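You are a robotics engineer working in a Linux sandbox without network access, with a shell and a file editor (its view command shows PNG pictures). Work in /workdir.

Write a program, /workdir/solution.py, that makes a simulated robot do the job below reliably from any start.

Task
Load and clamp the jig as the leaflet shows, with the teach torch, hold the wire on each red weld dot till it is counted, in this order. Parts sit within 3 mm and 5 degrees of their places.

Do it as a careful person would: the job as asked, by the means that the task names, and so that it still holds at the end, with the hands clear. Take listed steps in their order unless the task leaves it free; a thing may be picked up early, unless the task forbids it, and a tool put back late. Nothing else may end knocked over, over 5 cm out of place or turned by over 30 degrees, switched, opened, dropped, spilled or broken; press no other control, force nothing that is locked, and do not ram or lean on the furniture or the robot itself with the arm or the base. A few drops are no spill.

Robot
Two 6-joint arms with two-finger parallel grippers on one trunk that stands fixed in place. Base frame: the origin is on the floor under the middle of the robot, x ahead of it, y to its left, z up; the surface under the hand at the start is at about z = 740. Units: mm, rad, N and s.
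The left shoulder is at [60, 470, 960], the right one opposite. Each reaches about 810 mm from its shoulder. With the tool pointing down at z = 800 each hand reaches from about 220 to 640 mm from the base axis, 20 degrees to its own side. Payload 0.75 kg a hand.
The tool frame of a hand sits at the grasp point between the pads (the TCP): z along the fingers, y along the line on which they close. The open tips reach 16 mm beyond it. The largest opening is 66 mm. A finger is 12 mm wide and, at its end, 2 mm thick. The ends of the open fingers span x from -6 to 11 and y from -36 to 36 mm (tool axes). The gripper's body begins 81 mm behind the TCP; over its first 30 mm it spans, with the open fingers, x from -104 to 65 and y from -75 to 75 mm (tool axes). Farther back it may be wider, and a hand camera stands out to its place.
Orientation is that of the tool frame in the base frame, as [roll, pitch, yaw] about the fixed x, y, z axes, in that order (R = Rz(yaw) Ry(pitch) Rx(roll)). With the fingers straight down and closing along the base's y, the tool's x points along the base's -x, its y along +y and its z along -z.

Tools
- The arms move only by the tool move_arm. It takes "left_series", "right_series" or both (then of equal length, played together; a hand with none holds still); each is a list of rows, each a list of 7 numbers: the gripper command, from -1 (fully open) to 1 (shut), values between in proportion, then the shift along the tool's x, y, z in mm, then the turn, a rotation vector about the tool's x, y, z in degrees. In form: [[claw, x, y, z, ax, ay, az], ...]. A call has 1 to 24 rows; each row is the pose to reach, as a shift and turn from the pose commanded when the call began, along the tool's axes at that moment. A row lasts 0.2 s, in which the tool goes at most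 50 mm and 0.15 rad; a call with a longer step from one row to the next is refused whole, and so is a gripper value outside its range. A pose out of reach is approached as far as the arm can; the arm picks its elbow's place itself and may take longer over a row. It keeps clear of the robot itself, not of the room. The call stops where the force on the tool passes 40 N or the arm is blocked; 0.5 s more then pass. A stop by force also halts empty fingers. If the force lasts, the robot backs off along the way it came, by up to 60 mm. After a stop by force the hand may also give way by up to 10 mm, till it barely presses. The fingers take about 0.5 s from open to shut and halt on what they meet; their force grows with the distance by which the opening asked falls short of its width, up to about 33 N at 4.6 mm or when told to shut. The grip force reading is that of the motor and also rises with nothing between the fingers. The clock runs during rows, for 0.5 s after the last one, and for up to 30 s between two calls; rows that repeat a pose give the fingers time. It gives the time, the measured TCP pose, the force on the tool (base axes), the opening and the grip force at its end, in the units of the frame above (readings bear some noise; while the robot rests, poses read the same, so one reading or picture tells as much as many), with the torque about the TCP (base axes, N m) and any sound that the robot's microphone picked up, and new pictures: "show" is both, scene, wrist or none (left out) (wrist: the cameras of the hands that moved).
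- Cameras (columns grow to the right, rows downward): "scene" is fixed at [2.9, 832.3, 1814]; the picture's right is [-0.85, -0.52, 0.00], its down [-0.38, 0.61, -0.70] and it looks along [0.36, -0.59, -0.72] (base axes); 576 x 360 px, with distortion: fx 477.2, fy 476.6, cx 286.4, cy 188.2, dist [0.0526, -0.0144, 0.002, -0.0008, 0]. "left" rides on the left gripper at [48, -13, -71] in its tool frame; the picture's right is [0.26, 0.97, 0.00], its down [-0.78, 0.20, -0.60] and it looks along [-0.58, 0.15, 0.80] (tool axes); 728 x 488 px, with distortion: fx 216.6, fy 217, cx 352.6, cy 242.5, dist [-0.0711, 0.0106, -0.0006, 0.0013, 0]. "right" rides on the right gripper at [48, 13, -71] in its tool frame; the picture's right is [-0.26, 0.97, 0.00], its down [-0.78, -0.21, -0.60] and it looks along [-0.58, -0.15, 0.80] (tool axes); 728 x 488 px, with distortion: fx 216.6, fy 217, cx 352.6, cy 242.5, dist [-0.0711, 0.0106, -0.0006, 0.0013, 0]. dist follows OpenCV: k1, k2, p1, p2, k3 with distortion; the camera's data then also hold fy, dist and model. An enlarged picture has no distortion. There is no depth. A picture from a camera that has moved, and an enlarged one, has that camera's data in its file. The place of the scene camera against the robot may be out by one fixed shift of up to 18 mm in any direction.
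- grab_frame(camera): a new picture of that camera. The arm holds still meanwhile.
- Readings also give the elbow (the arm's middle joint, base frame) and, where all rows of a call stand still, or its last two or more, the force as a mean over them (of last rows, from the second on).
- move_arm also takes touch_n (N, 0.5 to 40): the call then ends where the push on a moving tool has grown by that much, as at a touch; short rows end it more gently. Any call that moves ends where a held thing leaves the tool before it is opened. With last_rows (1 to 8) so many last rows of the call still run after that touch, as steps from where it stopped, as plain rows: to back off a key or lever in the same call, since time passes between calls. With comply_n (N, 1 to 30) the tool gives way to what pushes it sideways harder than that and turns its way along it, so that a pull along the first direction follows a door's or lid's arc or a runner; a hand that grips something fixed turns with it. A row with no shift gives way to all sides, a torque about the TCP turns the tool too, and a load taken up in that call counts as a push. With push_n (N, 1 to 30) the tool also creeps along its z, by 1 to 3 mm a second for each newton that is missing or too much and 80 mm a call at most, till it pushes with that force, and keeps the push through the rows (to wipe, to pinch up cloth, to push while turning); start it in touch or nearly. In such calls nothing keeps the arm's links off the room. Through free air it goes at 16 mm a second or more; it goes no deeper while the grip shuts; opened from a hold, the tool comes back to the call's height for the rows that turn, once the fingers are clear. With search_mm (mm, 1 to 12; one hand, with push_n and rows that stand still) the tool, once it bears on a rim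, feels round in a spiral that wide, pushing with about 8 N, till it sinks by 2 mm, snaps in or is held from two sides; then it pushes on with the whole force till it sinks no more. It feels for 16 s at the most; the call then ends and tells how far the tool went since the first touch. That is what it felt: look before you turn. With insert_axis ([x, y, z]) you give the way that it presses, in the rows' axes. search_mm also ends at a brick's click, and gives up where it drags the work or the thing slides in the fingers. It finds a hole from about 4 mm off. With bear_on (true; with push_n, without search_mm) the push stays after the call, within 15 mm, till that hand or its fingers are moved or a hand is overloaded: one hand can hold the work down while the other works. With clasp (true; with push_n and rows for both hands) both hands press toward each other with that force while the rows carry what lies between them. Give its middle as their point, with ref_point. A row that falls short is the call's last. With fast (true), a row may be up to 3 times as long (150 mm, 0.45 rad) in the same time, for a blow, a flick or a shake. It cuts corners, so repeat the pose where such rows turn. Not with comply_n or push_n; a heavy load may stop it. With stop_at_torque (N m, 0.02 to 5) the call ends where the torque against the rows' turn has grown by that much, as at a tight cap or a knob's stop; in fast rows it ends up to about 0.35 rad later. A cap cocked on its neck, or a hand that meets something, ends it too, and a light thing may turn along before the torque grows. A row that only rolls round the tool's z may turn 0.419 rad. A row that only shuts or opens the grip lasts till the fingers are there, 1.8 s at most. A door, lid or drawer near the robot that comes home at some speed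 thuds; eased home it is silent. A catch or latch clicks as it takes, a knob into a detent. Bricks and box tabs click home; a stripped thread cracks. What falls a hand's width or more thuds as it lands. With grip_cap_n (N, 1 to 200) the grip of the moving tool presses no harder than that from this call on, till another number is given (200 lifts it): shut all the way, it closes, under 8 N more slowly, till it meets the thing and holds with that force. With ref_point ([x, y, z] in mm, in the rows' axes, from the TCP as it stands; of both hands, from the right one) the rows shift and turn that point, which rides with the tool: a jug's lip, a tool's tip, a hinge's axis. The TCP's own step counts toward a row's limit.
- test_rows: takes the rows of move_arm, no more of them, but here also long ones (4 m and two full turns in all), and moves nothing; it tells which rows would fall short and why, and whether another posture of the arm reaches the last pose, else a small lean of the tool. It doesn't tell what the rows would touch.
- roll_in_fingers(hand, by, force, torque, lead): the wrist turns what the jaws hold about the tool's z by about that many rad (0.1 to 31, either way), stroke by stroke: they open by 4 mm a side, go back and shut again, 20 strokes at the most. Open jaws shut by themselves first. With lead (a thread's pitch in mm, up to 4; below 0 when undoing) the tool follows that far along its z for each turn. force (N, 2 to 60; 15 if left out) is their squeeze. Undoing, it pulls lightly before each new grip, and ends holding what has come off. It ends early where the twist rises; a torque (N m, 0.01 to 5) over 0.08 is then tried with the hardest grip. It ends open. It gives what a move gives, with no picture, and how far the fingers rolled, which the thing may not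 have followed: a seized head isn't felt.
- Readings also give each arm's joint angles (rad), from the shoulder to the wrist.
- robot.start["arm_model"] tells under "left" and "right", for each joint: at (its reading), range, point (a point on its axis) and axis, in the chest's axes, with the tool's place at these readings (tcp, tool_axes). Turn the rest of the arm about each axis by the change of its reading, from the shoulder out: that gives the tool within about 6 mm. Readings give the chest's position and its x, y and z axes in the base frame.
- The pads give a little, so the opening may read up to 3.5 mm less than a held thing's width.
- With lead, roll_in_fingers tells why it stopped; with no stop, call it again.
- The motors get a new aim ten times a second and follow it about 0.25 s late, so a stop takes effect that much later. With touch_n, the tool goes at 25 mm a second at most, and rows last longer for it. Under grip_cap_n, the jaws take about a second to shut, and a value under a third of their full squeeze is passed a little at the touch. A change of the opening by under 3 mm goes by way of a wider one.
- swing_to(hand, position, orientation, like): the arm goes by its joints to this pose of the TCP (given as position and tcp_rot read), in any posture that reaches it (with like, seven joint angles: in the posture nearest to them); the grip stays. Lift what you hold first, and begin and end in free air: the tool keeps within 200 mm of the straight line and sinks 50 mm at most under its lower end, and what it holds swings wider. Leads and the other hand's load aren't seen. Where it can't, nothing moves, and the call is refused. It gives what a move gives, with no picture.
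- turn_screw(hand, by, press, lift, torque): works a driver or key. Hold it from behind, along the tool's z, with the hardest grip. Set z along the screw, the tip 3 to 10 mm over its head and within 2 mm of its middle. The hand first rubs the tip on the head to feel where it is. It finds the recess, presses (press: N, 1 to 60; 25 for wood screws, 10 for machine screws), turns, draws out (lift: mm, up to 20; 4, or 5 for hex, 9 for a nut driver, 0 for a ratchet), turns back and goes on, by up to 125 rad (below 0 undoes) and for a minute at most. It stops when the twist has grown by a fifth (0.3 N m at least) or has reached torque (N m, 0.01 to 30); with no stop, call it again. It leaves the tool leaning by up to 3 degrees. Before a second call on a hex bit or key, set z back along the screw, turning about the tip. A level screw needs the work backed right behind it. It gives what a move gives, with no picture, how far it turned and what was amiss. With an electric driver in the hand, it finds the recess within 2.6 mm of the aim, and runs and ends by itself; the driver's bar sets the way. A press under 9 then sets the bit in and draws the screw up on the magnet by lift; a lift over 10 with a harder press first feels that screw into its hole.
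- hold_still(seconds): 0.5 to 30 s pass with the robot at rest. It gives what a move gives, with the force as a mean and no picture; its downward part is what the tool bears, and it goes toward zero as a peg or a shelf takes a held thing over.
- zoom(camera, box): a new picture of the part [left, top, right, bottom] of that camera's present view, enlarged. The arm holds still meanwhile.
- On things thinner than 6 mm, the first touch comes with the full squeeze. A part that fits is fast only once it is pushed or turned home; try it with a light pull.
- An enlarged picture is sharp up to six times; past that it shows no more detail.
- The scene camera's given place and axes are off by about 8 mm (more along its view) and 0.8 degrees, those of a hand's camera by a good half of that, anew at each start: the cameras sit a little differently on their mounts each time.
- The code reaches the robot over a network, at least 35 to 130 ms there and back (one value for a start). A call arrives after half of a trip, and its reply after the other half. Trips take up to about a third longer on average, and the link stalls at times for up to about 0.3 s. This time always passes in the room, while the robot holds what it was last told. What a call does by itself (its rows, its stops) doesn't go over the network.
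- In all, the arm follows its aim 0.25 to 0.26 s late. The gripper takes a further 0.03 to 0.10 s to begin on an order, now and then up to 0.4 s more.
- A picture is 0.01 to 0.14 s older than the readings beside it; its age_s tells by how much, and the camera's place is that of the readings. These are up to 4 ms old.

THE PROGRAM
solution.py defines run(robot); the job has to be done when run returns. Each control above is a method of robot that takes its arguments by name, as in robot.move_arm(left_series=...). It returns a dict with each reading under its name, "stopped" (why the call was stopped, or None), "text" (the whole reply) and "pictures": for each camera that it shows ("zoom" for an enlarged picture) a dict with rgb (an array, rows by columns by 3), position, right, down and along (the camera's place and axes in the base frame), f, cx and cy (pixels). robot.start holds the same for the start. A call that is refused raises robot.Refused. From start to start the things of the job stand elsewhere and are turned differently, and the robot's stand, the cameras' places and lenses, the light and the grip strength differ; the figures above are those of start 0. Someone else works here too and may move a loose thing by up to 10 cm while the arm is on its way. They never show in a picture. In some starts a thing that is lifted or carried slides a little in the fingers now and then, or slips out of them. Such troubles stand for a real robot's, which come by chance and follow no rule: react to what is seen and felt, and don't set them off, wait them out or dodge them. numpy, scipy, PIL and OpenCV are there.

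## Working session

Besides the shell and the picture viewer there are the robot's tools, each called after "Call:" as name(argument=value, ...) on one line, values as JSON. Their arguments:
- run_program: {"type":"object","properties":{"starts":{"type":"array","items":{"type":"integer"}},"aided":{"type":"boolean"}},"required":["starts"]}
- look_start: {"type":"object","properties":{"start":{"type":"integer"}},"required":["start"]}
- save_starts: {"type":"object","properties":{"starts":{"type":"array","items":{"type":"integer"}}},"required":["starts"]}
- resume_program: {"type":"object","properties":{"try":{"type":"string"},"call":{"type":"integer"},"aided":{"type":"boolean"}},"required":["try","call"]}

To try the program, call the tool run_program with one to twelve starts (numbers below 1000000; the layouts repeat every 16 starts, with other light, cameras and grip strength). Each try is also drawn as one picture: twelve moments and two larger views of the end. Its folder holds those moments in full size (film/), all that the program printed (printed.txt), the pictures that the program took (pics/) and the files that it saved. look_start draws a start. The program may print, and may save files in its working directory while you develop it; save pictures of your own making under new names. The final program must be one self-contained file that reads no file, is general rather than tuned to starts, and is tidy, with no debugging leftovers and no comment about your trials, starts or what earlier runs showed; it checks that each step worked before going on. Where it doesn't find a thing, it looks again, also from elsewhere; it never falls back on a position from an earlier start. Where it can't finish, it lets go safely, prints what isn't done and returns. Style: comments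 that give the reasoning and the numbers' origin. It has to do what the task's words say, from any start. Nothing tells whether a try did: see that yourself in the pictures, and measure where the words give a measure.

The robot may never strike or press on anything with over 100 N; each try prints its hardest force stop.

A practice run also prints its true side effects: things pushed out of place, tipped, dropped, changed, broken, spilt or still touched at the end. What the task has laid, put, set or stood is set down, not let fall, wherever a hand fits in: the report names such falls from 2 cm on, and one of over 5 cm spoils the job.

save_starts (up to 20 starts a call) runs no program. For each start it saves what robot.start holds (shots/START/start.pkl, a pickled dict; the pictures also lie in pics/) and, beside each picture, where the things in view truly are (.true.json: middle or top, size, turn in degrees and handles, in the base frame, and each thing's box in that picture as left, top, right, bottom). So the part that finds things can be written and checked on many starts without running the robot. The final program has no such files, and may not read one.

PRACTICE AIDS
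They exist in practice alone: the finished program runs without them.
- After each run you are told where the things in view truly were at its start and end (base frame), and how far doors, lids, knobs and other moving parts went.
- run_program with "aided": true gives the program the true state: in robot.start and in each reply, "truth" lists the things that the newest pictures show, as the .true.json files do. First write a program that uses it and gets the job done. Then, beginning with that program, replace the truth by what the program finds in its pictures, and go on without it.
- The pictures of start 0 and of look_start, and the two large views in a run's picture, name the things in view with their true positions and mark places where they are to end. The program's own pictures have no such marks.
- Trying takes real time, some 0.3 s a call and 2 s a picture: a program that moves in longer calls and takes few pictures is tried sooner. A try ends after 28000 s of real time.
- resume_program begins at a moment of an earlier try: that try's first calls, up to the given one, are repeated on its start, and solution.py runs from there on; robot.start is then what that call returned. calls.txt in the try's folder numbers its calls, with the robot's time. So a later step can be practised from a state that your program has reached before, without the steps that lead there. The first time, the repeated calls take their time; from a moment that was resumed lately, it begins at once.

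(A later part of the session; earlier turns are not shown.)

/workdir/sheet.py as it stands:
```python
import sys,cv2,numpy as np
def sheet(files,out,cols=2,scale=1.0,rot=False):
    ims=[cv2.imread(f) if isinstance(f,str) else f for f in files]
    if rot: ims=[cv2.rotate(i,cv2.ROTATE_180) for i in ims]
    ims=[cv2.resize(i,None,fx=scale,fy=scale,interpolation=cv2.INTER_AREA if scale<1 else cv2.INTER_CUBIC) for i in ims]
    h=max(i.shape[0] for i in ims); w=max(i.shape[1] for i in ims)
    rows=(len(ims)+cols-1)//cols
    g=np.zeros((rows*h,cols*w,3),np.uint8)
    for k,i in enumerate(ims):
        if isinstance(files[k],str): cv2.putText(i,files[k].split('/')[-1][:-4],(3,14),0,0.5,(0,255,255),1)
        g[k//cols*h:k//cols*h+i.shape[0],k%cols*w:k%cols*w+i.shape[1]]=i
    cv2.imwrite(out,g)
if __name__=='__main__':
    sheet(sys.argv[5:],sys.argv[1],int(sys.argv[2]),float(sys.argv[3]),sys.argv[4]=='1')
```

```bash
cd /workdir && cat src/p3_vision.py src/p6_plan.py
```

```text
# ------------------------------------------------------------------ pictures

def sample(image, pixels):
    x, y = np.moveaxis(np.array(pixels, np.float32, ndmin=3), 2, 0)
    values = cv2.remap(image, x, y, cv2.INTER_LINEAR, borderMode=cv2.BORDER_REPLICATE)
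    return values.reshape(pixels.shape[:-1] + image.shape[2:])


class View:
    """A picture, its camera's pose, and the solids of the hand that stand in its way."""

    def __init__(self, picture):
        self.rgb = np.asarray(picture['rgb'], np.float32)
        self.size = np.array(self.rgb.shape[1::-1])
        self.focal = np.array([picture['f'], picture.get('fy', picture['f'])])
        self.middle = np.array([picture['cx'], picture['cy']]) - 0.5  # given from the pixel's corner
        self.dist = np.array(picture.get('dist', np.zeros(5)), float)
        self.pose = shift(*picture['position'])
        axes = np.array([picture['right'], picture['down'], picture['along']]).T
        self.pose[:3, :3] = Rotation.from_matrix(axes).as_matrix()
        self.hand, self.gradients = [], {}

    @property
    def eye(self):
        return self.pose[:3, 3]

    def project(self, points):
        seen = carry(inverse(self.pose), points)
        x, y = (np.clip(seen[..., k] / np.maximum(seen[..., 2], 1e-3), -9, 9) for k in (0, 1))
        k1, k2, p1, p2, k3 = self.dist
        r2 = x * x + y * y
        gain = 1 + r2 * (k1 + r2 * (k2 + r2 * k3))
        bent = np.stack([x * gain + 2 * p1 * x * y + p2 * (r2 + 2 * x * x),
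                         y * gain + 2 * p2 * x * y + p1 * (r2 + 2 * y * y)], -1)
        return bent * self.focal + self.middle

    def rays(self, pixels):
        flat = ((np.array(pixels, float) - self.middle) / self.focal).reshape(-1, 1, 2)
        flat = cv2.undistortPointsIter(flat, np.eye(3), self.dist, None, None, (3, 40, 1e-7))
        return unit(np.c_[flat[:, 0], np.ones(len(flat))]) @ self.pose[:3, :3].T

    def on_level(self, pixels, z):
        rays = self.rays(pixels)
        return self.eye + rays * ((z - self.eye[2]) / np.minimum(rays[:, 2], -1e-3))[:, None]

    def frames(self, points):
        pixels = self.project(points)
        return ((pixels > 3) & (pixels < self.size - 4)).all(-1)

    def shows(self, points, solids):
        shown, solids = self.frames(points), self.hand + solids
        lows, highs = bounds(solids)
        # Only a sight line through the sphere about a solid needs a closer look.
        offsets, radii = (lows + highs) / 2 - self.eye, length(highs - lows) / 2
        near = (offsets @ unit(points - self.eye).T) ** 2 > (length(offsets) ** 2 - radii ** 2)[:, None]
        for i in np.flatnonzero(near.any(1)):
            doubtful = shown & near[i]
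            shown[doubtful] = ~solids[i].hides(points[doubtful], self.eye)
        return shown

    def contour(self, outline, solids):
        """The samples that this camera sees as a silhouette or as a ring, about 2 px apart."""
        sight = unit(self.eye - outline[:, 0])
        one, other = (outline[:, 2] * sight).sum(1), (outline[:, 3] * sight).sum(1)
        lit = (outline[:, 4] != PALE).any(1) | (outline[:, 2, 2] > 0.6)  # metal is pale only from above
        outline = outline[(one * other < 0) | ((one == other) & (one > 0.15) & lit)]
        outline = outline[self.shows(outline[:, 0], solids)]
        cells = (self.project(outline[:, 0]) / 2).astype(int)
        return outline[np.unique(cells, axis=0, return_index=True)[1]]

    def linearise(self, contour, about):
        """Pixels, outward normals, and how the pixels move with a step of the frame `about`."""
        points = contour[:, 0]
        pixels = self.project(points)
        slope = np.stack([self.project(points + e * 0.01) - pixels for e in np.eye(3)], -1) * 100
        normals = unit(np.einsum('nij,nj->ni', slope, contour[:, 1]))[:, ::-1] * (1, -1)
        outward = np.einsum('nij,nj->ni', slope, contour[:, 2] + contour[:, 3])
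        flat = (contour[:, 2] == contour[:, 3]).all(1)
        outward[flat] = np.einsum('nij,nj->ni', slope, np.cross(contour[:, 1], contour[:, 2]))[flat]
        normals *= np.sign((normals * outward).sum(1))[:, None]
        axes, arms = about[:3, :3].T, points - about[:3, 3]
        motion = [arms * 0 + a for a in axes] + [np.radians(np.cross(a, arms)) for a in axes]
        return pixels, normals, slope @ np.stack(motion, -1)

    def support(self, pixels, normals, tones, blur):
        """From -1 to 1: whether edges run as these normals say. Grain and clutter give 0 on average."""
        if blur not in self.gradients:
            smooth = cv2.GaussianBlur(self.rgb, (0, 0), blur) * 1.25 * np.hypot(blur, 1)  # a step's height
            self.gradients[blur] = [cv2.Sobel(smooth.astype(np.float32), -1, k, 1 - k, ksize=1) for k in (1, 0)]
        right, down = (sample(gradient, pixels) for gradient in self.gradients[blur])
        (x, y), tones = np.float32(normals.T[..., None]), np.float32(tones)
        across = np.maximum(edge_strength(-right * x - down * y, tones), 0) ** 2
        along = edge_strength(right * y - down * x, tones) ** 2
        return (across - along) / (across + along + 14 ** 2)


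def edge_strength(fall, tones):
    """How strongly a fall of colour, from inside to outside, speaks for an edge of these tones."""
    change = 1.2 * np.einsum('...i,...i', fall, fall) - 0.3 * fall.sum(-1) ** 2  # glints have no hue
    return np.where(tones.any(-1), np.einsum('...i,...i', fall, tones), np.sqrt(abs(change)))


class Match:
    """A fitted step, what the picture says of it, and how well the picture's edges support it."""

    def __init__(self, step=np.zeros(6), contour=np.zeros((0, 5, 3)), support=(), information=np.zeros((6, 6))):
        self.step, self.contour, self.support, self.information = step, contour, support, information
        weights = sample_weights(contour)
        self.share = weights @ support / (weights.sum() + 1)
        # Even a wrong outline can be pushed about till a third of it is supported.
        self.evidence = np.sum(support - 0.4 * weights) if len(contour) else -np.inf


def sample_weights(contour):
    """Bare metal often mirrors its background so well that its edge does not show."""
    return np.where(contour[:, 4].any(1), 1, 0.4)


def search(view, contour, about, spread, trials):
    """The step of `about` that lays a contour best on edges: a grid over 3 sigma of `spread`."""
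    stride = 1 + len(contour) // 110
    pixels, normals, motion = view.linearise(contour[::stride], about)
    root = np.linalg.cholesky(spread)
    _, sizes, ways = np.linalg.svd((motion @ root).reshape(-1, 6) / np.sqrt(len(pixels)), full_matrices=False)
    pitch = 1.25
    while np.prod(2 * np.round(3 * sizes / pitch) + 1) > trials:
        pitch *= 1.25
    counts = np.round(3 * sizes / pitch).astype(int)
    grid = combinations(*[np.arange(-n, n + 1) * 3 / max(n, 1) for n in counts]).T
    steps = grid @ ways @ root.T
    places = pixels + (steps @ motion.reshape(-1, 6).T).reshape(len(steps), -1, 2)
    scores = view.support(places, normals, contour[::stride, 4], 0.6 * pitch).mean(1) - 0.004 * (grid ** 2).sum(1)
    return steps[scores.argmax()], pitch


def match(view, outline, own, others, about, spread, rough=False):
    """Fit an outline to the picture by a step of the frame `about`, of covariance `spread`.

    The solids `own` move with the outline, `others` stay; both may hide parts of it.
    """
    def contour_at(step):
        T = about @ to_pose(step) @ inverse(about)
        seen = view.contour(carry_outline(T, outline), moved(own, T) + others)
        return carry_outline(inverse(T), seen)

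    contour = contour_at(np.zeros(6))
    if len(contour) < 8:
        return Match()
    step, pitch = search(view, contour, about, spread, 600 if rough else 4000)
    prior = np.linalg.inv(spread)
    for k, reach in enumerate([2 + 1.5 * pitch, 2 + pitch, 3, 2.5, 2, 2, 2][:4 if rough else 7]):
        if k in (0, 3) and not rough:
            contour = contour_at(step)
            if len(contour) < 8:
                return Match()
        frame = about @ to_pose(step)
        pixels, normals, motion = view.linearise(carry_outline(frame @ inverse(about), contour), frame)
        across = np.arange(-reach - 1, reach + 1.01, 0.25)
        colours = sample(view.rgb, pixels[:, None] + across[:, None] * normals[:, None])
        strength = np.maximum(edge_strength(colours[:, :-6] - colours[:, 6:], contour[:, 4:]), 0)
        peak = (strength[:, 1:-1] >= strength[:, :-2]) & (strength[:, 1:-1] > strength[:, 2:])
        strength, across = strength[:, 1:-1], across[4:-4]
        best = (strength * peak * np.exp(-(across / reach) ** 2)).argmax(1)
        top = (strength * peak)[np.arange(len(best)), best]
        crest = np.maximum(strength - 0.75 * top[:, None], 1e-9) * (abs(across - across[best, None]) < 1.1)
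        miss = crest @ across / crest.sum(1)
        # Grain is about 4 grey levels; a clear edge is good to 0.6 px; far misses are other things.
        weight = top ** 2 / (top ** 2 + 12 ** 2) / (1 + (miss / (0.3 * reach)) ** 2) ** 2 / 0.6 ** 2
        slope = np.einsum('ni,nij->nj', normals, motion)
        information = slope.T * weight @ slope
        change = np.linalg.solve(information + prior, slope.T * weight @ miss - prior @ step)
        step = to_step(to_pose(step) @ to_pose(change))
    # The models are true to 0.3 mm.
    slack = 0.3 * length(slope[:, :3])
    support = view.support(pixels + normals * np.clip(miss, -slack, slack)[:, None], normals, contour[:, 4], 0.75)
    return Match(step, contour, support, information)


def blobs(mask, least):
    _, _, stats, centres = cv2.connectedComponentsWithStats(mask.astype(np.uint8))
    return centres[1:][stats[1:, cv2.CC_STAT_AREA] >= least]


def brass_blobs(view):
    """Brass lacks blue far more than the bench's wood does, and has more green than the red grips."""
    red, green, blue = np.moveaxis(view.rgb, 2, 0)
    return blobs(((green - blue) / (green + blue + 20) > 0.27) & (green > 0.55 * red), 5)


def from_above(view, z, xs, ys):
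    """The picture laid on the level z: rows run along x, columns along y."""
    points = combinations(xs, ys, [z]).T
    return sample(view.rgb, view.project(points).reshape(len(xs), len(ys), 2)), points


def jig_guesses(view):
    """Places in the robot's frame at which the picture shows the stops' pattern, best first."""
    xs, ys = np.arange(100, 900, 2.0), np.arange(-700, 700, 2.0)
    _, green, blue = np.moveaxis(from_above(view, PLATE + 7, xs, ys)[0], 2, 0)
    pattern = np.zeros((101, 161), np.float32)
    for stop in STOPS:
        (i, j), (k, l) = np.round([stop.low[:2] / 2, stop.high[:2] / 2]).astype(int) + (50, 80)
        pattern[i:k + 1, j:l + 1] = 1
    score = cv2.matchTemplate((green - blue) / (green + blue + 20),
                              cv2.GaussianBlur(pattern, (0, 0), 1.5), cv2.TM_CCOEFF_NORMED)
    return [shift(xs[i + 50], ys[j + 80]) for i, j in peaks(score, 15, 0.15)[:3]]


def peaks(score, apart, least):
    """The cells of a map's local maxima, highest first."""
    highest = cv2.dilate(score, np.ones((2 * apart + 1,) * 2, np.uint8))
    cells = np.argwhere((score == highest) & (score > least))
    return cells[np.argsort(-score[tuple(cells.T)])]


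def align_with_stops(view):
    """Correct a camera's pose that is up to 20 degrees and some centimetres off.

    Any two blobs, laid on two stops that are as far apart, give a turn; the best turns are refined.
    """
    def axes(rays):
        middle, across = unit(rays[0] + rays[1]), unit(rays[0] - rays[1])
        return np.stack([middle, across, np.cross(middle, across)], -1)

    def misses(step, start):
        """From each stop to the nearest blob, levelling off at 6 mm since some stops are hidden."""
        sights = carry(inverse(start @ to_pose(step)), stops)
        gaps = seen[(sights @ seen.T).argmax(1)] * length(sights)[:, None] - sights
        return np.r_[(gaps / np.hypot(length(gaps), 6)[:, None]).ravel(), step[:3] / 50]

    pixels = brass_blobs(view)
    if len(pixels) < 8:
        return False
    seen = view.rays(pixels) @ view.pose[:3, :3]
    stops = carry(inverse(view.pose), [stop.points.mean(0) for stop in STOPS])
    pairs = np.argwhere(seen @ unit(stops).T > np.cos(np.radians(28)))
    if len(set(pairs[:, 0])) < 8:
        return False
    drawn = pairs[np.random.default_rng(0).integers(len(pairs), size=(2, 80000))]
    a, b = seen[drawn[..., 0]], unit(stops)[drawn[..., 1]]
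    alike = np.argsort(abs(length(a[0] - a[1]) - length(b[0] - b[1])) + 0.2 * length(a[0] - a[1] - b[0] + b[1])
                       > 0.2 * length(b[0] - b[1]) - 0.01, kind='stable')[:3000]
    turns = axes(b[:, alike]) @ axes(a[:, alike]).transpose(0, 2, 1)
    scores = [np.maximum((unit(stops) @ turned @ seen.T).max(1), np.cos(np.radians(2))).sum() for turned in turns]
    starts = [to_pose(np.r_[0, 0, 0, spin])
              for spin in Rotation.from_matrix(turns[np.argsort(scores)[-60::3]]).as_rotvec(degrees=True)]
    fit, start = min(((least_squares(misses, np.zeros(6), x_scale=[5] * 3 + [1] * 3, ftol=1e-4, args=[start]), start)
                      for start in starts), key=lambda pair: pair[0].cost)
    view.pose = view.pose @ start @ to_pose(fit.x)
    return len(stops) - 2 * fit.cost > 7  # about the number of stops that are hit


def sigmas(*values):
    return np.diag(np.square(values, dtype=float))


def locate_camera(view, others, spread):
    """Fit a camera to the jig. Gives the match, its step now being the camera's own, or None."""
    before = view.pose
    for rough in (False, True):
        view.pose = before
        # A grid search is sure up to about a degree; beyond that the blobs come first.
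        if align_with_stops(view) if rough else spread.diagonal()[3:].max() < 1:
            for _ in range(4):  # a fit is held back toward where it began, so a long step calls for another
                fit = match(view, JIG_OUTLINE, FIXED, others, view.pose,
                            sigmas(3, 3, 3, 0.6, 0.6, 0.4) if rough else spread)
                view.pose = view.pose @ inverse(to_pose(fit.step))
                if length(fit.step[:3]) < 2:
                    break
            if fit.share > 0.5 and len(fit.contour) > 70:
                fit.step = to_step(inverse(before) @ view.pose)
                return fit
    view.pose = before
    return None


def measure(view, kind, pose, others, about, spread, rough=False):
    """Fit a thing that is thought to be at a pose. The match's `pose` is where it is seen."""
    fit = match(view, carry_outline(pose, kind.outline), moved(kind.solids, pose), others, about, spread, rough)
    fit.pose, fit.contour = about @ to_pose(fit.step) @ inverse(about) @ pose, carry_outline(inverse(pose), fit.contour)
    return fit


# ------------------------------------------------------------------ planning

def hold(along, height, lean, deep=0.0, skew=0.0):
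    """The tool's pose, leaning about y and skewed about itself, its tips `deep` beyond (along, 0, height)."""
    return shift(along, 0, height) @ turn('y', 180 + lean) @ turn('z', skew) @ shift(z=deep) @ shift(*-FINGER_TIPS)


def holds_of(kind):
    """The ways to hold a kind of part: the tool's poses in its frame, its widths there, their costs."""
    leans = np.array([0, 10, 20, 28, 35, 42, 48, 55])
    if kind in BARS:
        offsets = range(-75, 76, 15) if kind is RAIL else (-25, -10, 0, 10, 25)
        roll, along, lean = combinations((0, 90, 180, 270), offsets, np.union1d(leans, -leans))
        return turn('x', roll) @ hold(along, -3, lean), np.full(len(lean), 25), (along / 25) ** 2
    # By the head from any side; by the stem where a fallen peg's head is hemmed in.
    head, stem = kind.solids
    ways = [(max(7, head.high[2] / 2), lean, 2 * head.high[0], 0) for lean in (*leans, 65, 80, 95, 110)]
    ways += [(head.high[2] - 3.5, lean, 2 * head.high[0], 3) for lean in leans[3:]]  # for more reach
    ways += [(height, lean, 2 * stem.high[0], 2) for height in (-13, stem.low[2] + 7) for lean in (80, 95, 110, 130)]
    height, lean, width, cost = np.r_[ways, np.array(ways[1:]) * (1, -1, 1, 1)].T
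    return hold(0, height, lean, 3.5), width, cost


def makeshift_holds(arms, kind, pose, obstacles):
    """The six best of the shallow and skewed holds on a peg at this pose: by its head, or end to end."""
    lean, skew = combinations(range(-130, 131, 5), (-30, -15, 0, 15, 30))
    spin, slope, askew, flip = combinations((0, 4, 8), (90, 98), (-15, 0, 15), (-90, 90))
    holds = np.r_[hold(0, kind.high[2] / 2, lean, 1.2, skew),
                  turn('z', spin) @ hold(0, (kind.low[2] + kind.high[2]) / 2, slope, 0, askew + flip)]
    widths = np.r_[20 * np.cos(np.radians(skew)) + 12 * np.sin(np.radians(abs(skew))),
                   kind.high[2] - kind.low[2] + abs(askew) / 8]
    awkward = np.r_[3 + abs(skew) / 10, 6 + abs(askew) / 5]
    tools = pose @ kind.spins @ holds[:, None]
    costs = np.min([reach_cost(arm, tools) for arm in arms], 0) + awkward[:, None]
    for h, s in np.argwhere(np.isfinite(costs)):
        costs[h, s] += crowding(tools[h, s], widths[h] + 8, obstacles)
    best = np.argsort(costs.min(1))[:6]
    return holds[best], widths[best], awkward[best]


def strain(q):
    """What a posture costs: nothing in mid-range, much near the limits, where moves get rough."""
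    margins = np.minimum(q - LOWEST, HIGHEST - q)
    cost = 7 * (np.maximum(1 - margins / (20, 8, 25, 30, 28, 15), 0) ** 2).sum(-1)
    return np.where((margins > (1, 1, 1, 3, 2, 3)).all(-1), cost, np.inf)


def reach_cost(arm, tools, lift=60):
    """What it costs an arm to grip or let go at these poses, and to lift straight up from them.

    The fingers have to close about level, and the less they lean the better.
    """
    lean = tilt(-tools[..., :3, 2])
    costs = np.where((abs(tools[..., 2, 1]) < 0.6) & (lean < 58),
                     (lean / 42) ** 2 + 10 * tools[..., 2, 1] ** 2, np.inf)
    fit = np.isfinite(costs)
    low, high = arm.joints_for(tools[fit]), arm.joints_for(shift(z=lift) @ tools[fit])
    costs[fit] += np.maximum(strain(low), strain(high)) + (abs(high - low).max(-1) / 25) ** 4
    return costs


def hand_gap(pose, opening, obstacles):
    """The hand's room at a pose. Its body is modelled more roughly than its fingers."""
    return clearance(moved(finger_pair(FINGER, opening), pose), obstacles,
                     clearance(moved(HAND_BODY, pose), obstacles) - 3)


def crowding(pose, opening, obstacles):
    """What the things around cost the hand, which comes and goes straight from above."""
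    gap = hand_gap(pose, opening, obstacles)
    return 12 / (gap + 1.5) - 12 / 18.5 if gap > 0.5 else np.inf


def free_spots(kind, rests, obstacles):
    """Poses in which a part can be left on the bench, and a cost for each one's lack of room."""
    obstacles = [solid for solid in obstacles if solid is not BENCH_TOP]
    # Only the strip in front of the jig is in easy reach of both hands, so it is searched more finely.
    places = shift(*np.c_[combinations(range(-195, -140, 15), range(-255, 256, 15)),
                          combinations(range(-165, 200, 36), range(-300, 460, 36))], TABLE)
    spots, gaps = [], []
    for rest in rests:
        yaws = range(0, 360, 30) if rest is not kind.rests[0] else range(0, 180, 30) if kind in BARS else [0]
        frames, corners = (places[:, None] @ turn('z', yaws)).reshape(-1, 4, 4), carry(rest, kind.corners)
        column = box(*zip(corners.min(0)[:2], corners.max(0)[:2]), (2, 140), spacing=12)
        edge = BENCH_TOP.low[0] + (12 if kind in PEGS else 4)  # a peg may roll
        spots += list(frames @ rest)
        gaps += [clearance([there], obstacles, min(25, there.low[0] - edge)) for there in map(column.moved, frames)]
    spots, gaps = np.array(spots), np.array(gaps)
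    return spots[gaps > 8], 30 / gaps[gaps > 8]


class Move:
    """One carry: the arm, its grip on the part, and the part's poses before and after."""

    def __init__(self, part, arm, grip, width, source, target, in_jig, cost):
        self.part, self.arm, self.grip, self.width = part, arm, grip, width
        self.source, self.target, self.in_jig, self.cost = source, target, in_jig, cost


def plan_move(arms, part, slots, obstacles):
    """The next carry on a part's way to the first of these slots, or None if there is no way.

    With no slots, the way ends anywhere on the bench. A bar that no hand reaches squarely is
    gripped as if it lay rolled a little, for so it will once the fingers have shut.
    """
    def easy(plan):
        tool = plan.source @ plan.grip
        return plan.arm.held or reach_cost(plan.arm, tool[None]) + crowding(tool, plan.width + 8, obstacles) < 7

    kind, holds, plans = part.kind, holds_of(part.kind), []
    sunk = max(0, TABLE - min(solid.low[2] for solid in part.solids))
    for roll in (0, 10, -10, 18, -18, 26, -26) if kind in BARS else [0]:
        pose = shift(z=sunk + abs(roll) / 8) @ part.pose @ turn('x', roll)
        plans += plans_from(pose, *holds, arms, part, slots, obstacles)
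        if any(map(easy, plans)):
            break
    else:
        if kind in PEGS:
            holds = map(np.concatenate, zip(holds, makeshift_holds(arms, kind, pose, obstacles)))
            plans += plans_from(pose, *holds, arms, part, slots, obstacles)
    return min(plans, key=lambda plan: plan.cost, default=None)


def plans_from(pose, holds, widths, awkward, arms, part, slots, obstacles):
    """The first carries of the best ways with one carry, two, and so on till one way is cheap.

    A way may lead over free spots or the other slots, where the part changes hands or grips. Costs
    are first those of reach alone; those of crowding, which take long to find, are added for the
    best way until that has them all.
    """
    kind = part.kind
    holder = [a for a, arm in enumerate(arms) if arm.held is part]
    for a in holder:
        holds, widths, awkward = np.r_[[arms[a].grip], holds], np.r_[arms[a].gap + 1, widths], np.r_[0, awkward]
    # A peg is let go just over its seat, so that the fingertips stay off the frame.
    poses = np.array([pose] + [shift(z=3 * (kind in PEGS)) @ slot for slot in slots])

    def reach_costs(poses):
        return np.array([[reach_cost(arm, pose @ kind.spins @ holds[:, None]) + awkward[:, None] / 2
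                          for arm in arms] for pose in poses], np.float32)

    def cheapest(carries, tolls, goals):
        least = costs.min(-1)
        while True:
            to_go, choices = np.where(goals, tolls, np.inf), []
            for _ in range(carries):
                onward = least + to_go[:, None, None]
                totals = (least + onward.min(0)).reshape(len(poses), -1)
                choices.insert(0, (totals, onward.argmin(0)))
                to_go = totals.min(1) + tolls
            if np.isinf(totals[0].min()):
                return None
            at, grasps = 0, []
            for options, ends in choices:
                way = np.unravel_index(options[at].argmin(), ends.shape)
                grasps += [(end, *way, costs[end][way].argmin()) for end in (at, ends[way])]
                at = ends[way]
            if known.issuperset(grasps):
                (_, a, h, s), (at, _, _, t) = grasps[:2]
                return Move(part, arms[a], holds[h], widths[h], pose @ kind.spins[s],
                            poses[at] @ kind.spins[t], at <= len(slots), totals[0].min())
            at, a, h, s = grasp = min(set(grasps) - known)
            opening = widths[h] + (5 if 0 < at <= len(slots) else 8)
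            costs[grasp] += crowding(poses[at] @ kind.spins[s] @ holds[h], opening, obstacles)
            least[at, a, h] = costs[at, a, h].min()
            known.add(grasp)

    costs, known, plans = reach_costs(poses), set(), []
    for a in holder:
        costs[0], costs[0, a, 0, 0], known = np.inf, 0, {(0, a, 0, 0)}
    tolls = np.r_[np.inf, np.where(np.arange(len(slots)), 7, 0)]
    if slots:
        plans.append(cheapest(1, tolls, np.arange(len(poses)) == 1))
    # A fallen peg may be laid down another way round; a rolled bar is righted by standing it on end.
    # A pin is too slender to be stood on its tip.
    fallen = (pose @ kind.spins)[:, 2, 2].max() < 0.85
    rests = [kind.rests[k] for k in ([1] if kind is PIN else [0] if not fallen else [0, 1] if kind is BUSH else [0, 4])]
    for carries in (2, 3, 4) if slots else (1, 2, 3):
        if np.isinf(costs[0]).all() or any(plan and plan.cost < 12 * carries - 17 for plan in plans):
            break
        if len(poses) == 1 + len(slots):
            spots, cramped = free_spots(kind, rests, obstacles)
            poses, costs = np.r_[poses, spots], np.r_[costs, reach_costs(spots)]
            tolls = np.r_[tolls, 5 + cramped + length(spots[:, :3, 3] - part.place) / 400]  # 5 a carry
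        away = (length(poses[:, :3, 3] - part.place) > 60) & ((poses[:, 2, 2] > 0.9) | (kind in PEGS))
        plans.append(cheapest(carries, tolls, np.arange(len(poses)) == 1 if slots else away))
    return list(filter(None, plans))


def plan_drag(arms, part, obstacles):
    """The arm, and its first and last pose, to roll or drag a part sideways under its shut fingertips."""
    k = 2 if part.kind in PEGS else 0
    across = unit(np.cross(part.pose[:3, k], (0, 0, 1)))
    axis = part.place + np.outer(np.linspace(part.kind.low[k], part.kind.high[k], 8)[1:-1], part.pose[:3, k])
    crests = [column[np.min([solid.distance(column) for solid in part.solids], 0) < 0.5][-1]
              for column in axis[:, None] + np.outer(range(20), (0, 0, 1))]
    aside, lean, roll = combinations((-15, 0, 15), np.r_[0:31:10, 36:52:3], (-30, 0, 30, 150, 180, 210))
    for way in sorted((across, -across), key=lambda way: -clearance(
            moved(part.solids, shift(*25 * way + (0, 0, 30))), obstacles, 30)):
        strokes = []
        nearing = [arm for arm in arms if way @ unit(part.place - arm.shoulder[:3, 3]) < 0.2]
        for arm, crest in itertools.product(nearing, crests):
            tools = shift(*crest) @ turn('z', heading(crest - arm.shoulder[:3, 3]) + aside) @ hold(0, 0, -lean, 0, roll)
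            tools = shift(z=5 * np.sin(np.radians(lean)) - 4) @ tools  # the tips' lower corner 4 mm deep
            tools = np.stack([shift(*-4 * way) @ tools, shift(*30 * way) @ tools], 1)
            costs = reach_cost(arm, tools, 30).mean(1)
            for i in np.argsort(costs)[:min(40, np.isfinite(costs).sum())]:
                gap = min(hand_gap(tool, 0, obstacles) for tool in tools[i])
                strokes += [(costs[i] - 2 * min(gap, 5), arm, *tools[i])] * int(gap > -1.5)
        if strokes:
            return min(strokes, key=lambda stroke: stroke[0])[1:]
    raise Trouble('no hand can get at a %s' % part.kind.name)
```

```bash
cd /workdir && cat dev/lib.py dev/full.py dev/spy.py dev/harness.py dev/lg; cat dev/truth.py; ls dev runs
```

```text
import glob,pickle,json,sys,time,os
for _f in sorted(glob.glob('/workdir/src/p*.py')): exec(compile(open(_f).read(),_f,'exec'))
np.set_printoptions(suppress=True,linewidth=200,precision=2)
sys.path.insert(0,'/workdir')
from sheet import sheet
def load(f):
    d=json.load(open(f[:-4]+'.json')); d['rgb']=cv2.imread(f)[...,::-1]; return View(d)
def draw(view,items,box=None,k=1):
    im=np.ascontiguousarray(view.rgb[...,::-1].astype(np.uint8))
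    if box is None: box=(0,0,*view.size)
    im=cv2.resize(im[box[1]:box[3],box[0]:box[2]],None,fx=k,fy=k,interpolation=cv2.INTER_CUBIC)
    for pts,col in items:
        for u in (view.project(pts)-box[:2]+.5)*k:
            if 0<=u[0]<im.shape[1] and 0<=u[1]<im.shape[0]: im[int(u[1]),int(u[0])]=col
    return im
exec(open('/workdir/dev/truth.py').read())
def dumps(d):
    out=[]
    with open(f'/workdir/runs/{d}/dump.pkl','rb') as f:
        while True:
            try: x=pickle.load(f)
            except Exception: break
            if x['view']:
                v=View.__new__(View); v.gradients={}; v.__dict__.update(x['view']); v.rgb=v.rgb.astype(np.float32); v.hand=moved(finger_pair(FINGER,x['gap'])+HAND_BODY[:1],x['tool']) if 'tool' in x else []; x['view']=v
            out.append(x)
    return out
KN={k.name:k for k in (RAIL,PLAIN,MARKED,PIN,BUSH,LEVER,TORCH,LEAFLET)}
def show(d,box=None,k=1):
    v=d['view']; th=[Thing(KN[n],p) for n,p in d['things']]; so=FIXED+sum([t.solids for t in th],[]); items=[]
    if d.get('kind'): t=Thing(KN[d['kind']],d['pose']); so=so+t.solids; items.append((v.contour(carry_outline(t.pose,t.kind.outline),so)[:,0],(255,0,255)))
    items.append((v.contour(JIG_OUTLINE,so)[:,0],(0,255,0)))
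    for t in th: items.append((v.contour(carry_outline(t.pose,t.kind.outline),so)[:,0],(255,255,0)))
    im=draw(v,[i for i in items if len(i[0])],box,k); cv2.putText(im,'%d %s'%(d['n'],d['tag']),(3,im.shape[0]-5),0,.5,(0,255,255)); return im
def plotj(C,Q,f='/workdir/v/a.png',sc=(45,18,45,45,45,45),W=1300):
    im=np.full((780,W,3),255,np.uint8)
    for k in range(6):
        for A,col in((C,(200,0,0)),(Q,(0,0,200))):
            y=65+130*k-(A[:,k]-np.median(Q[:,k]))*sc[k]
            pts=np.c_[np.arange(len(y))*(W-10)/len(y)+5,y].astype(np.int32); cv2.polylines(im,[pts],False,col,1)
            for p in pts: cv2.circle(im,tuple(map(int,p)),2,col,-1)
    cv2.imwrite(f,im)
def index(run):
    """light index of a dump: entries without pixels, with file offsets"""
    p=f'/workdir/runs/{run}/index.pkl'
    if os.path.exists(p): return pickle.load(open(p,'rb'))
    out=[]
    with open(f'/workdir/runs/{run}/dump.pkl','rb') as f:
        while True:
            o=f.tell()
            try: x=pickle.load(f)
            except Exception: break
            x['off']=o; x['run']=run; x['i']=len(out)
            if x['view']: x['view']={k:v for k,v in x['view'].items() if k!='rgb'}
            out.append(x)
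    pickle.dump(out,open(p,'wb')); return out
def get(e,pixels=True):
    x=dict(e)
    if pixels:
        with open(f'/workdir/runs/{e["run"]}/dump.pkl','rb') as f: f.seek(e['off']); x['view']=pickle.load(f)['view']
    v=View.__new__(View); v.gradients={}; v.__dict__.update(x['view'])
    if pixels: v.rgb=v.rgb.astype(np.float32)
    v.hand=moved(finger_pair(FINGER,x['gap'])+HAND_BODY[:1],x['tool']) if 'tool' in x else []; x['view']=v; return x
def at(run,n): return get(min(index(run),key=lambda e:abs(e['n']-n)))
def tr(run,a,b):
    with np.printoptions(precision=1):
        for nm,n,aim0,q0,aims,q,held,F,pose in pickle.load(open(f'/workdir/runs/{run}/joints.pkl','rb')):
            if a<=n<=b: print(' '.join(str((n,nm[0],'aim',str(aims[-1]),'q-aim',str(q-aims[-1]),'F',str(np.array(F).round()),'tip',str(carry(pose,FINGER_TIPS)))).replace("'",'').replace(',','').split())[1:-1])
def grid(ims,cols=2,w=600,h=None,f='/workdir/v/a.png'):
    h=h or w*488//728; ims=[cv2.resize(im,(w,h),interpolation=cv2.INTER_AREA) for im in ims]; ims+=[ims[0]*0]*(-len(ims)%cols)
    cv2.imwrite(f,np.vstack([np.hstack(ims[i:i+cols]) for i in range(0,len(ims),cols)]))
def raw(d): return np.ascontiguousarray(d['view'].rgb[...,::-1].astype(np.uint8))
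def zoom_of(run,n,place):
    """the last zoom up to call n that is centred nearest to a place"""
    E=[e for e in index(run) if e['tag']=='zoom' and e['n']<=n and e['side']!='scene']; k=[e['n'] for e in index(run) if e['tag']!='zoom' and e['n']<=n][-1]
    return get(min([e for e in E if e['n']>k],key=lambda e:length(get(e,False)['view'].project(np.r_[place,765.][:3])-(364,244))))
def _wire(old,c,a):
    g=old(c,a); log(' wire',(inverse(a.grip)@WIRE)[:3,3],(inverse(g)@WIRE)[:3,3],'%.2f/%d'%(STATE['last'].share,len(STATE['last'].contour))); return g
wrap(globals(),'grip_at_wire',_wire)
def _count(old,c,cam,v):
    a=c.arms[1]; r=old(c,cam,v); log(' count',cam[0],r,*([(a.load_pose@WIRE)[:3,3]-DOTS[length(DOTS-(a.load_pose@WIRE)[:3,3]).argmin()]] if a.held else [])); return r
def _rest(old,c,a):
    try: return old(c,a)
    finally: log('TORCH seen',STATE['cal'],'%.2f'%STATE['last'].share,STATE['last'].step,tt())
def _ptorch(old,a,o): g,P=old(a,o); log('TORCH',to_step(g),[(heading(p[:3,0]).round(),tilt((p@WIRE)[:3,2]).round()) for p in P]); return g,P
def _load(old,c):
    if not STATE['again']: return old(c)
    c.parts=[Thing(k,p) for k,p in SLOTS]
    for p in c.parts: p.done=True
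for _n,_f in (('seen_count',_count),('see_torch_at_rest',_rest),('plan_torch',_ptorch),('load_jig',_load)): wrap(globals(),_n,_f)
_run=run
def run(robot):
    robot=Spy(robot); STATE['again']=(resumed(robot) and SKIP_LOAD) or 'L' not in STATE.get('mode','L'); J=[t['centre'] for t in STATE['truth'] if t['name']=='small weld jig']
    if J: STATE['J']=np.array(J[0])
    STATE['limit']=6600; attempt(_run,robot); log('END',STATE['t'],np.bincount(STATE.get('nudges',[0])),round(time.process_time()),__import__('resource').getrusage(0).ru_maxrss//1000,'MB')
SKIP_LOAD=True
# ---- logging wrappers
JOINTS=[]
def err(A,B): return np.r_[(A-B)[:3,3],to_step(A@inverse(B))[3:]]
def tp(kind,near):
    c=[p for p in true_parts(STATE['truth'],STATE['J']) if p.kind is kind] if 'J' in STATE else []
    if not c: return ''
    mid=(0,0,(kind.low[2]+kind.high[2])/2); P=min(c,key=lambda p:length(carry(p.pose,mid)-carry(near,mid))).pose
    return 'T%s %.0f/%.0f'%(carry(near,mid)-carry(P,mid),tilt(near[:3,2]),tilt(P[:3,2]))
def wrap(o,n,f):
    old=o[n] if isinstance(o,dict) else getattr(o,n); new=lambda *a,**k:f(old,*a,**k)
    o.update({n:new}) if isinstance(o,dict) else setattr(o,n,new)
def _things(c): return [(t.kind.name,next((a.load_pose for a in c.arms if a.held is t),t.pose)) for t in c.parts+c.levers+[c.torch,c.leaflet]]
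def _look(old,c,a):
    STATE['cell']=c; v=old(c,a); dump(sys._getframe(2).f_code.co_name,v,tool=a.pose,gap=a.gap,side=a.name,things=_things(c)); return v
def _enl(old,c,cam,view,pts):
    v=old(c,cam,view,pts); a=[a for a in c.arms if a.name==cam]; dump('zoom',v,side=cam,things=_things(c),**(dict(tool=a[0].pose,gap=a[0].gap) if a else {})); return v
def _cal(old,a,v,o):
    p=a.pose; f=old(a,v,o); STATE['cal']='c(%s %.1f)'%('%.2f'%f.share if f else '-',length((a.pose-p)[:3,3])); return f
def desc(m):
    g=m.grip@shift(*FINGER_TIPS); return '%s%+.0f%s'%(m.arm.name[0],np.degrees(np.arctan2(-g[0,2],-g[2,2])),'@%.0f'%g[0,3] if m.part.kind in BARS else '')
def _plan(old,arms,part,slots,obs):
    m=old(arms,part,slots,obs); log('MOVE',part.kind.name,part.place.round(),'tilt %.0f'%tilt(part.pose[:3,2]),*((desc(m),'->',m.target[:3,3].round(),'cost %.0f'%m.cost) if m else ['NONE'])); return m
def _best(old,v,k,poses,o): f=old(v,k,poses,o); STATE.setdefault('best',[]).append(f); return f
def _meas(old,*a): f=old(*a); STATE['last']=f; STATE.setdefault('fits',[]).append(f.share); return f
def _exam(old,c,a,part,**k):
    p=part.pose; STATE['best']=[]
    try: return old(c,a,part,**k)
    finally: log(' seat' if k else ' exam',STATE['cal'],*['%.2f'%f.share for f in STATE['best'][:1]],'mv %.1f'%distance_between(part.kind,p,part.pose),tp(part.kind,part.pose))
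def _grip(old,c,a):
    p=a.load_pose; k=a.held.kind; STATE['fits']=[]; r=old(c,a); log(' grip',STATE['cal'],'%.2f/%d'%(max(STATE['fits']),len(STATE['fits'])),'mv %.1f'%distance_between(k,p,a.load_pose),a.load_pose[:3,3],tp(k,a.load_pose)); return r
def _send(old,a,aims,**k):
    b=a.aim,a.q
    try: return old(a,aims,**k)
    finally: JOINTS.append((a.name,STATE['n'],*b,np.array(list(aims))[-6:],a.q,a.held.kind.name if a.held else None,a.reply[a.name+'_contact_force'],a.pose))
def _reach(old,a,pose,tol,*p):
    n=STATE['n']
    try: old(a,pose,tol,*p)
    finally:
        STATE.setdefault('nudges',[]).append(STATE['n']-n-1)
        if STATE['n']-n>8: log('  reach',STATE['n']-n,np.array(a.miss(pose,*p)),a.q.round())
def _put(old,c,m,s):
    r=old(c,m,s)
    if not r: log(' PUT FAILED')
    return r
def _spot(old,c,a,v,th):
    had=list(c.parts); n=STATE['n']; old(c,a,v,th); new=[p for p in c.parts if p not in had]
    if STATE['n']>n: log(' spot',a.name,STATE['cal'],'zooms',STATE['n']-n,*['%s%s%s'%(p.kind.name[:2],p.place[:2].round(),tp(p.kind,p.pose)) for p in new])
def _lever(old,c,a,v,k):
    STATE['fits']=[]; r=old(c,a,v,k); log('lever',QUADRANTS[k],STATE['cal'],'%.1f'%r,'%.2f'%max(STATE['fits']),[t['now'] for t in STATE['truth'] if 'now' in t]); return r
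def _drag(old,*a): r=old(*a); log('DRAG',r[0].name,carry(r[1],FINGER_TIPS),carry(r[2],FINGER_TIPS)); return r
def _swing(old,c,l,a,tools,w): log(' swing',a.name,w,a.joints_for(tools[[0,-1]]).round().tolist()); return old(c,l,a,tools,w)
import sys
for _o,_n,_f in ((Cell,'look',_look),(Cell,'enlarge',_enl),(Cell,'spot_parts',_spot),(Arm,'calibrate',_cal),(Arm,'send',_send),(Arm,'reach',_reach)): wrap(_o,_n,_f)
for _n,_f in (('plan_move',_plan),('measure',_meas),('best_fit',_best),('plan_drag',_drag),('swing_lever',_swing),('examine',_exam),('check_grip',_grip),('put',_put),('read_lever',_lever)): wrap(globals(),_n,_f)
_print=print
def print(*a,**k): _print(*a,**k) if k else log('PRINT',*a)
def attempt(f,*a):
    try: f(*a); return True
    except (Exception,KeyboardInterrupt): log(traceback.format_exc()[-700:]); _print(traceback.format_exc()[-120:])
    finally: pickle.dump(JOINTS,open('joints.pkl','wb'))
def resumed(robot):
    """Set up as at a start, from a loaded jig."""
    if robot.start['time']<5: return False
    for n,p in (('left',[286.0,250.7,1052.4]),('right',[320.6,-317.9,1099.8])):
        if robot.start[n+'_position'][2]<950: robot.move_arm(**{n+'_series':[[-1,0,0,-25*k,0,0,0] for k in range(1,5)]})
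    for n,p in sorted((('left',[286.0,250.7,1052.4]),('right',[320.6,-317.9,1099.8])),key=lambda a:-robot.start[a[0]+'_position'][0]):
        robot.swing_to(hand=n,position=p,orientation=[3.14,0,3.14],like=[.7 if n=='left' else .53,-.1,0,1.6,0,1.7,.7 if n=='left' else .53])
    robot.start=robot.move_arm(left_series=[[-1,0,0,0,0,0,0]]*4,right_series=[[-1,0,0,0,0,0,0]]*4,show='both'); return True
def tt(): return [((np.array(t['centre'])-STATE['J']*(1,1,0)),t['yaw'],t['tilt']) for t in STATE['truth'] if t['name'].endswith('torch')] if 'J' in STATE else ''

# ---- development harness
import pickle, time, traceback
np.set_printoptions(suppress=True,linewidth=220,precision=2)
_LOG=open('log.txt','w'); _T0=time.time(); DUMP=[]; STATE={'truth':[], 'n':0}
def log(*a): print('[%d %d]'%(STATE['n'],time.time()-_T0),*a,file=_LOG,flush=True)
class Spy:
    def __init__(s,r):
        s._r=r; s.start=r.start; s.Refused=r.Refused; STATE['truth']=r.start.get('truth',[])
    def __getattr__(s,n):
        f=getattr(s._r,n)
        def call(**kw):
            if time.time()-_T0>STATE.get('limit',4500): raise KeyboardInterrupt('TIME')
            rep=f(**kw); STATE['n']+=1; STATE['t']=rep.get('time',STATE.get('t'))
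            if rep.get('heard'): STATE['heard']=rep['heard']
            if rep.get('truth'): STATE['truth']=rep['truth']
            extra=[l for l in rep['text'].split('\n') if l and not l.startswith(('left_','right_','chest','time','truth'))] if n not in('zoom','grab_frame') else []
            extra=[l.split(' (the readings')[0] for l in extra if 'pics/' not in l and 'joints allow' not in l and not l.startswith('stops so far')]
            if rep['stopped'] or extra: log('  !!',*dict.fromkeys([(rep['stopped'] or '').split(' (the readings')[0][:200]]+[l[:200] for l in extra]),{k:x for k,x in rep.items() if not k.startswith(('left','right','chest','text','truth','pict','time','stop'))} or '')
            return rep
        return call
def dump(tag,view=None,**kw):
    if view is not None: view=copy.copy(view); view.rgb=view.rgb.astype(np.uint8); view={k:v for k,v in view.__dict__.items() if k not in('hand','fit','gradients')}
    with open('dump.pkl','ab') as f: pickle.dump(dict(tag=tag,view=view,n=STATE['n'],truth=STATE['truth'],J=STATE.get('J'),**kw),f)
#!/usr/bin/env python3
import re,sys
t=open((sys.argv[1] if '/' in sys.argv[1] else '/workdir/runs/'+sys.argv[1])+'/log.txt').read()
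t=re.sub(r'np\.\w+\(([^)]*)\)',r'\1',t)
t=re.sub(r'\[[-\d. ]+\]',lambda m:'['+' '.join(('%.1f'%float(x)).replace('-0.0','0').replace('.0','').replace('0.','.') if abs(float(x))<.95 else ('%.1f'%float(x)).replace('.0','') for x in m.group()[1:-1].split())+']',t); t=re.sub(r' +',' ',t); t=re.sub(r'^\[(\d+) \d+\]',r'\1',t,flags=re.M)
print("\n".join(l for l in t.split("\n") if not re.search(r"None (left|right) joints allow[^|]*$|None stops so far[^|]*$",l)))
LY=90; HEAD={87:140,161:-94,106:2,-4:115,0:84}
KINDS={'long frame rail':RAIL,'marked cross tube':MARKED,'plain cross tube':PLAIN,'locating pin':PIN,'weld bush':BUSH}
def true_pose(t,J):
    k=KINDS[t['name']]; c=np.array(t['centre'],float)-(J[0],J[1],0); c[2]=np.mean(t['foot_top_z']) if t['tilt']<2 else c[2]
    if k in BARS: return shift(*c)@turn('z',t['yaw'])
    return shift(*c)@turn('z',HEAD.get(t['yaw'],t['yaw']+LY) if t['tilt']==80 else t['yaw']+LY)@turn('y',t['tilt'])@shift(z=-(k.low[2]+k.high[2])/2)
def true_parts(T,J): return [Thing(KINDS[t['name']],true_pose(t,J)) for t in T if t['name'] in KINDS]
dev:
b_cal.py
b_disp.py
b_first.py
b_grip.py
b_id.py
b_jig.py
b_ly.py
b_scene.py
b_sus.py
b_torch.py
base.py
build
cam.py
cams.pkl
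e1.py
e2.py
e3.py
e4.py
e5.py
ed.py
exp1.py
exp1_run.py
exp2_run.py
exp3_run.py
exp4_run.py
exp5_run.py
fitarm.py
fitbench.py
fitfinger.py
fitjig.py
fitlever.py
fittorch.py
fr.py
full.py
harness.py
j.py
layouts.py
lg
lib.py
lying.py
meas.py
mock.py
poses.pkl
poses.py
poses2.pkl
poses3.pkl
scenes.py
spy.py
src_ctx2
t.py
t3.py
t4.py
t4b.py
t5.py
t6.py
tmp.py
truth.py

runs:
002_start0
003_start0
004_start11
005_start1
005_start2
005_start27
005_start3
006_start2
006_start5
006_start7
006_start9
007_start10
008_start13
008_start7
009_start10
009_start7
009_start9
010_start0
010_start1
010_start10
010_start13
010_start14
010_start2
010_start6
010_start9
012_start16
012_start25
012_start26
012_start29
013_start16
013_start25
013_start26
013_start29
014_start16
015_start16
016_start101
016_start102
016_start103
016_start105
016_start106
016_start107
016_start109
016_start110
016_start111
016_start113
016_start114
016_start115
017_start101
017_start105
017_start106
017_start110
017_start113
017_start114
017_start115
```

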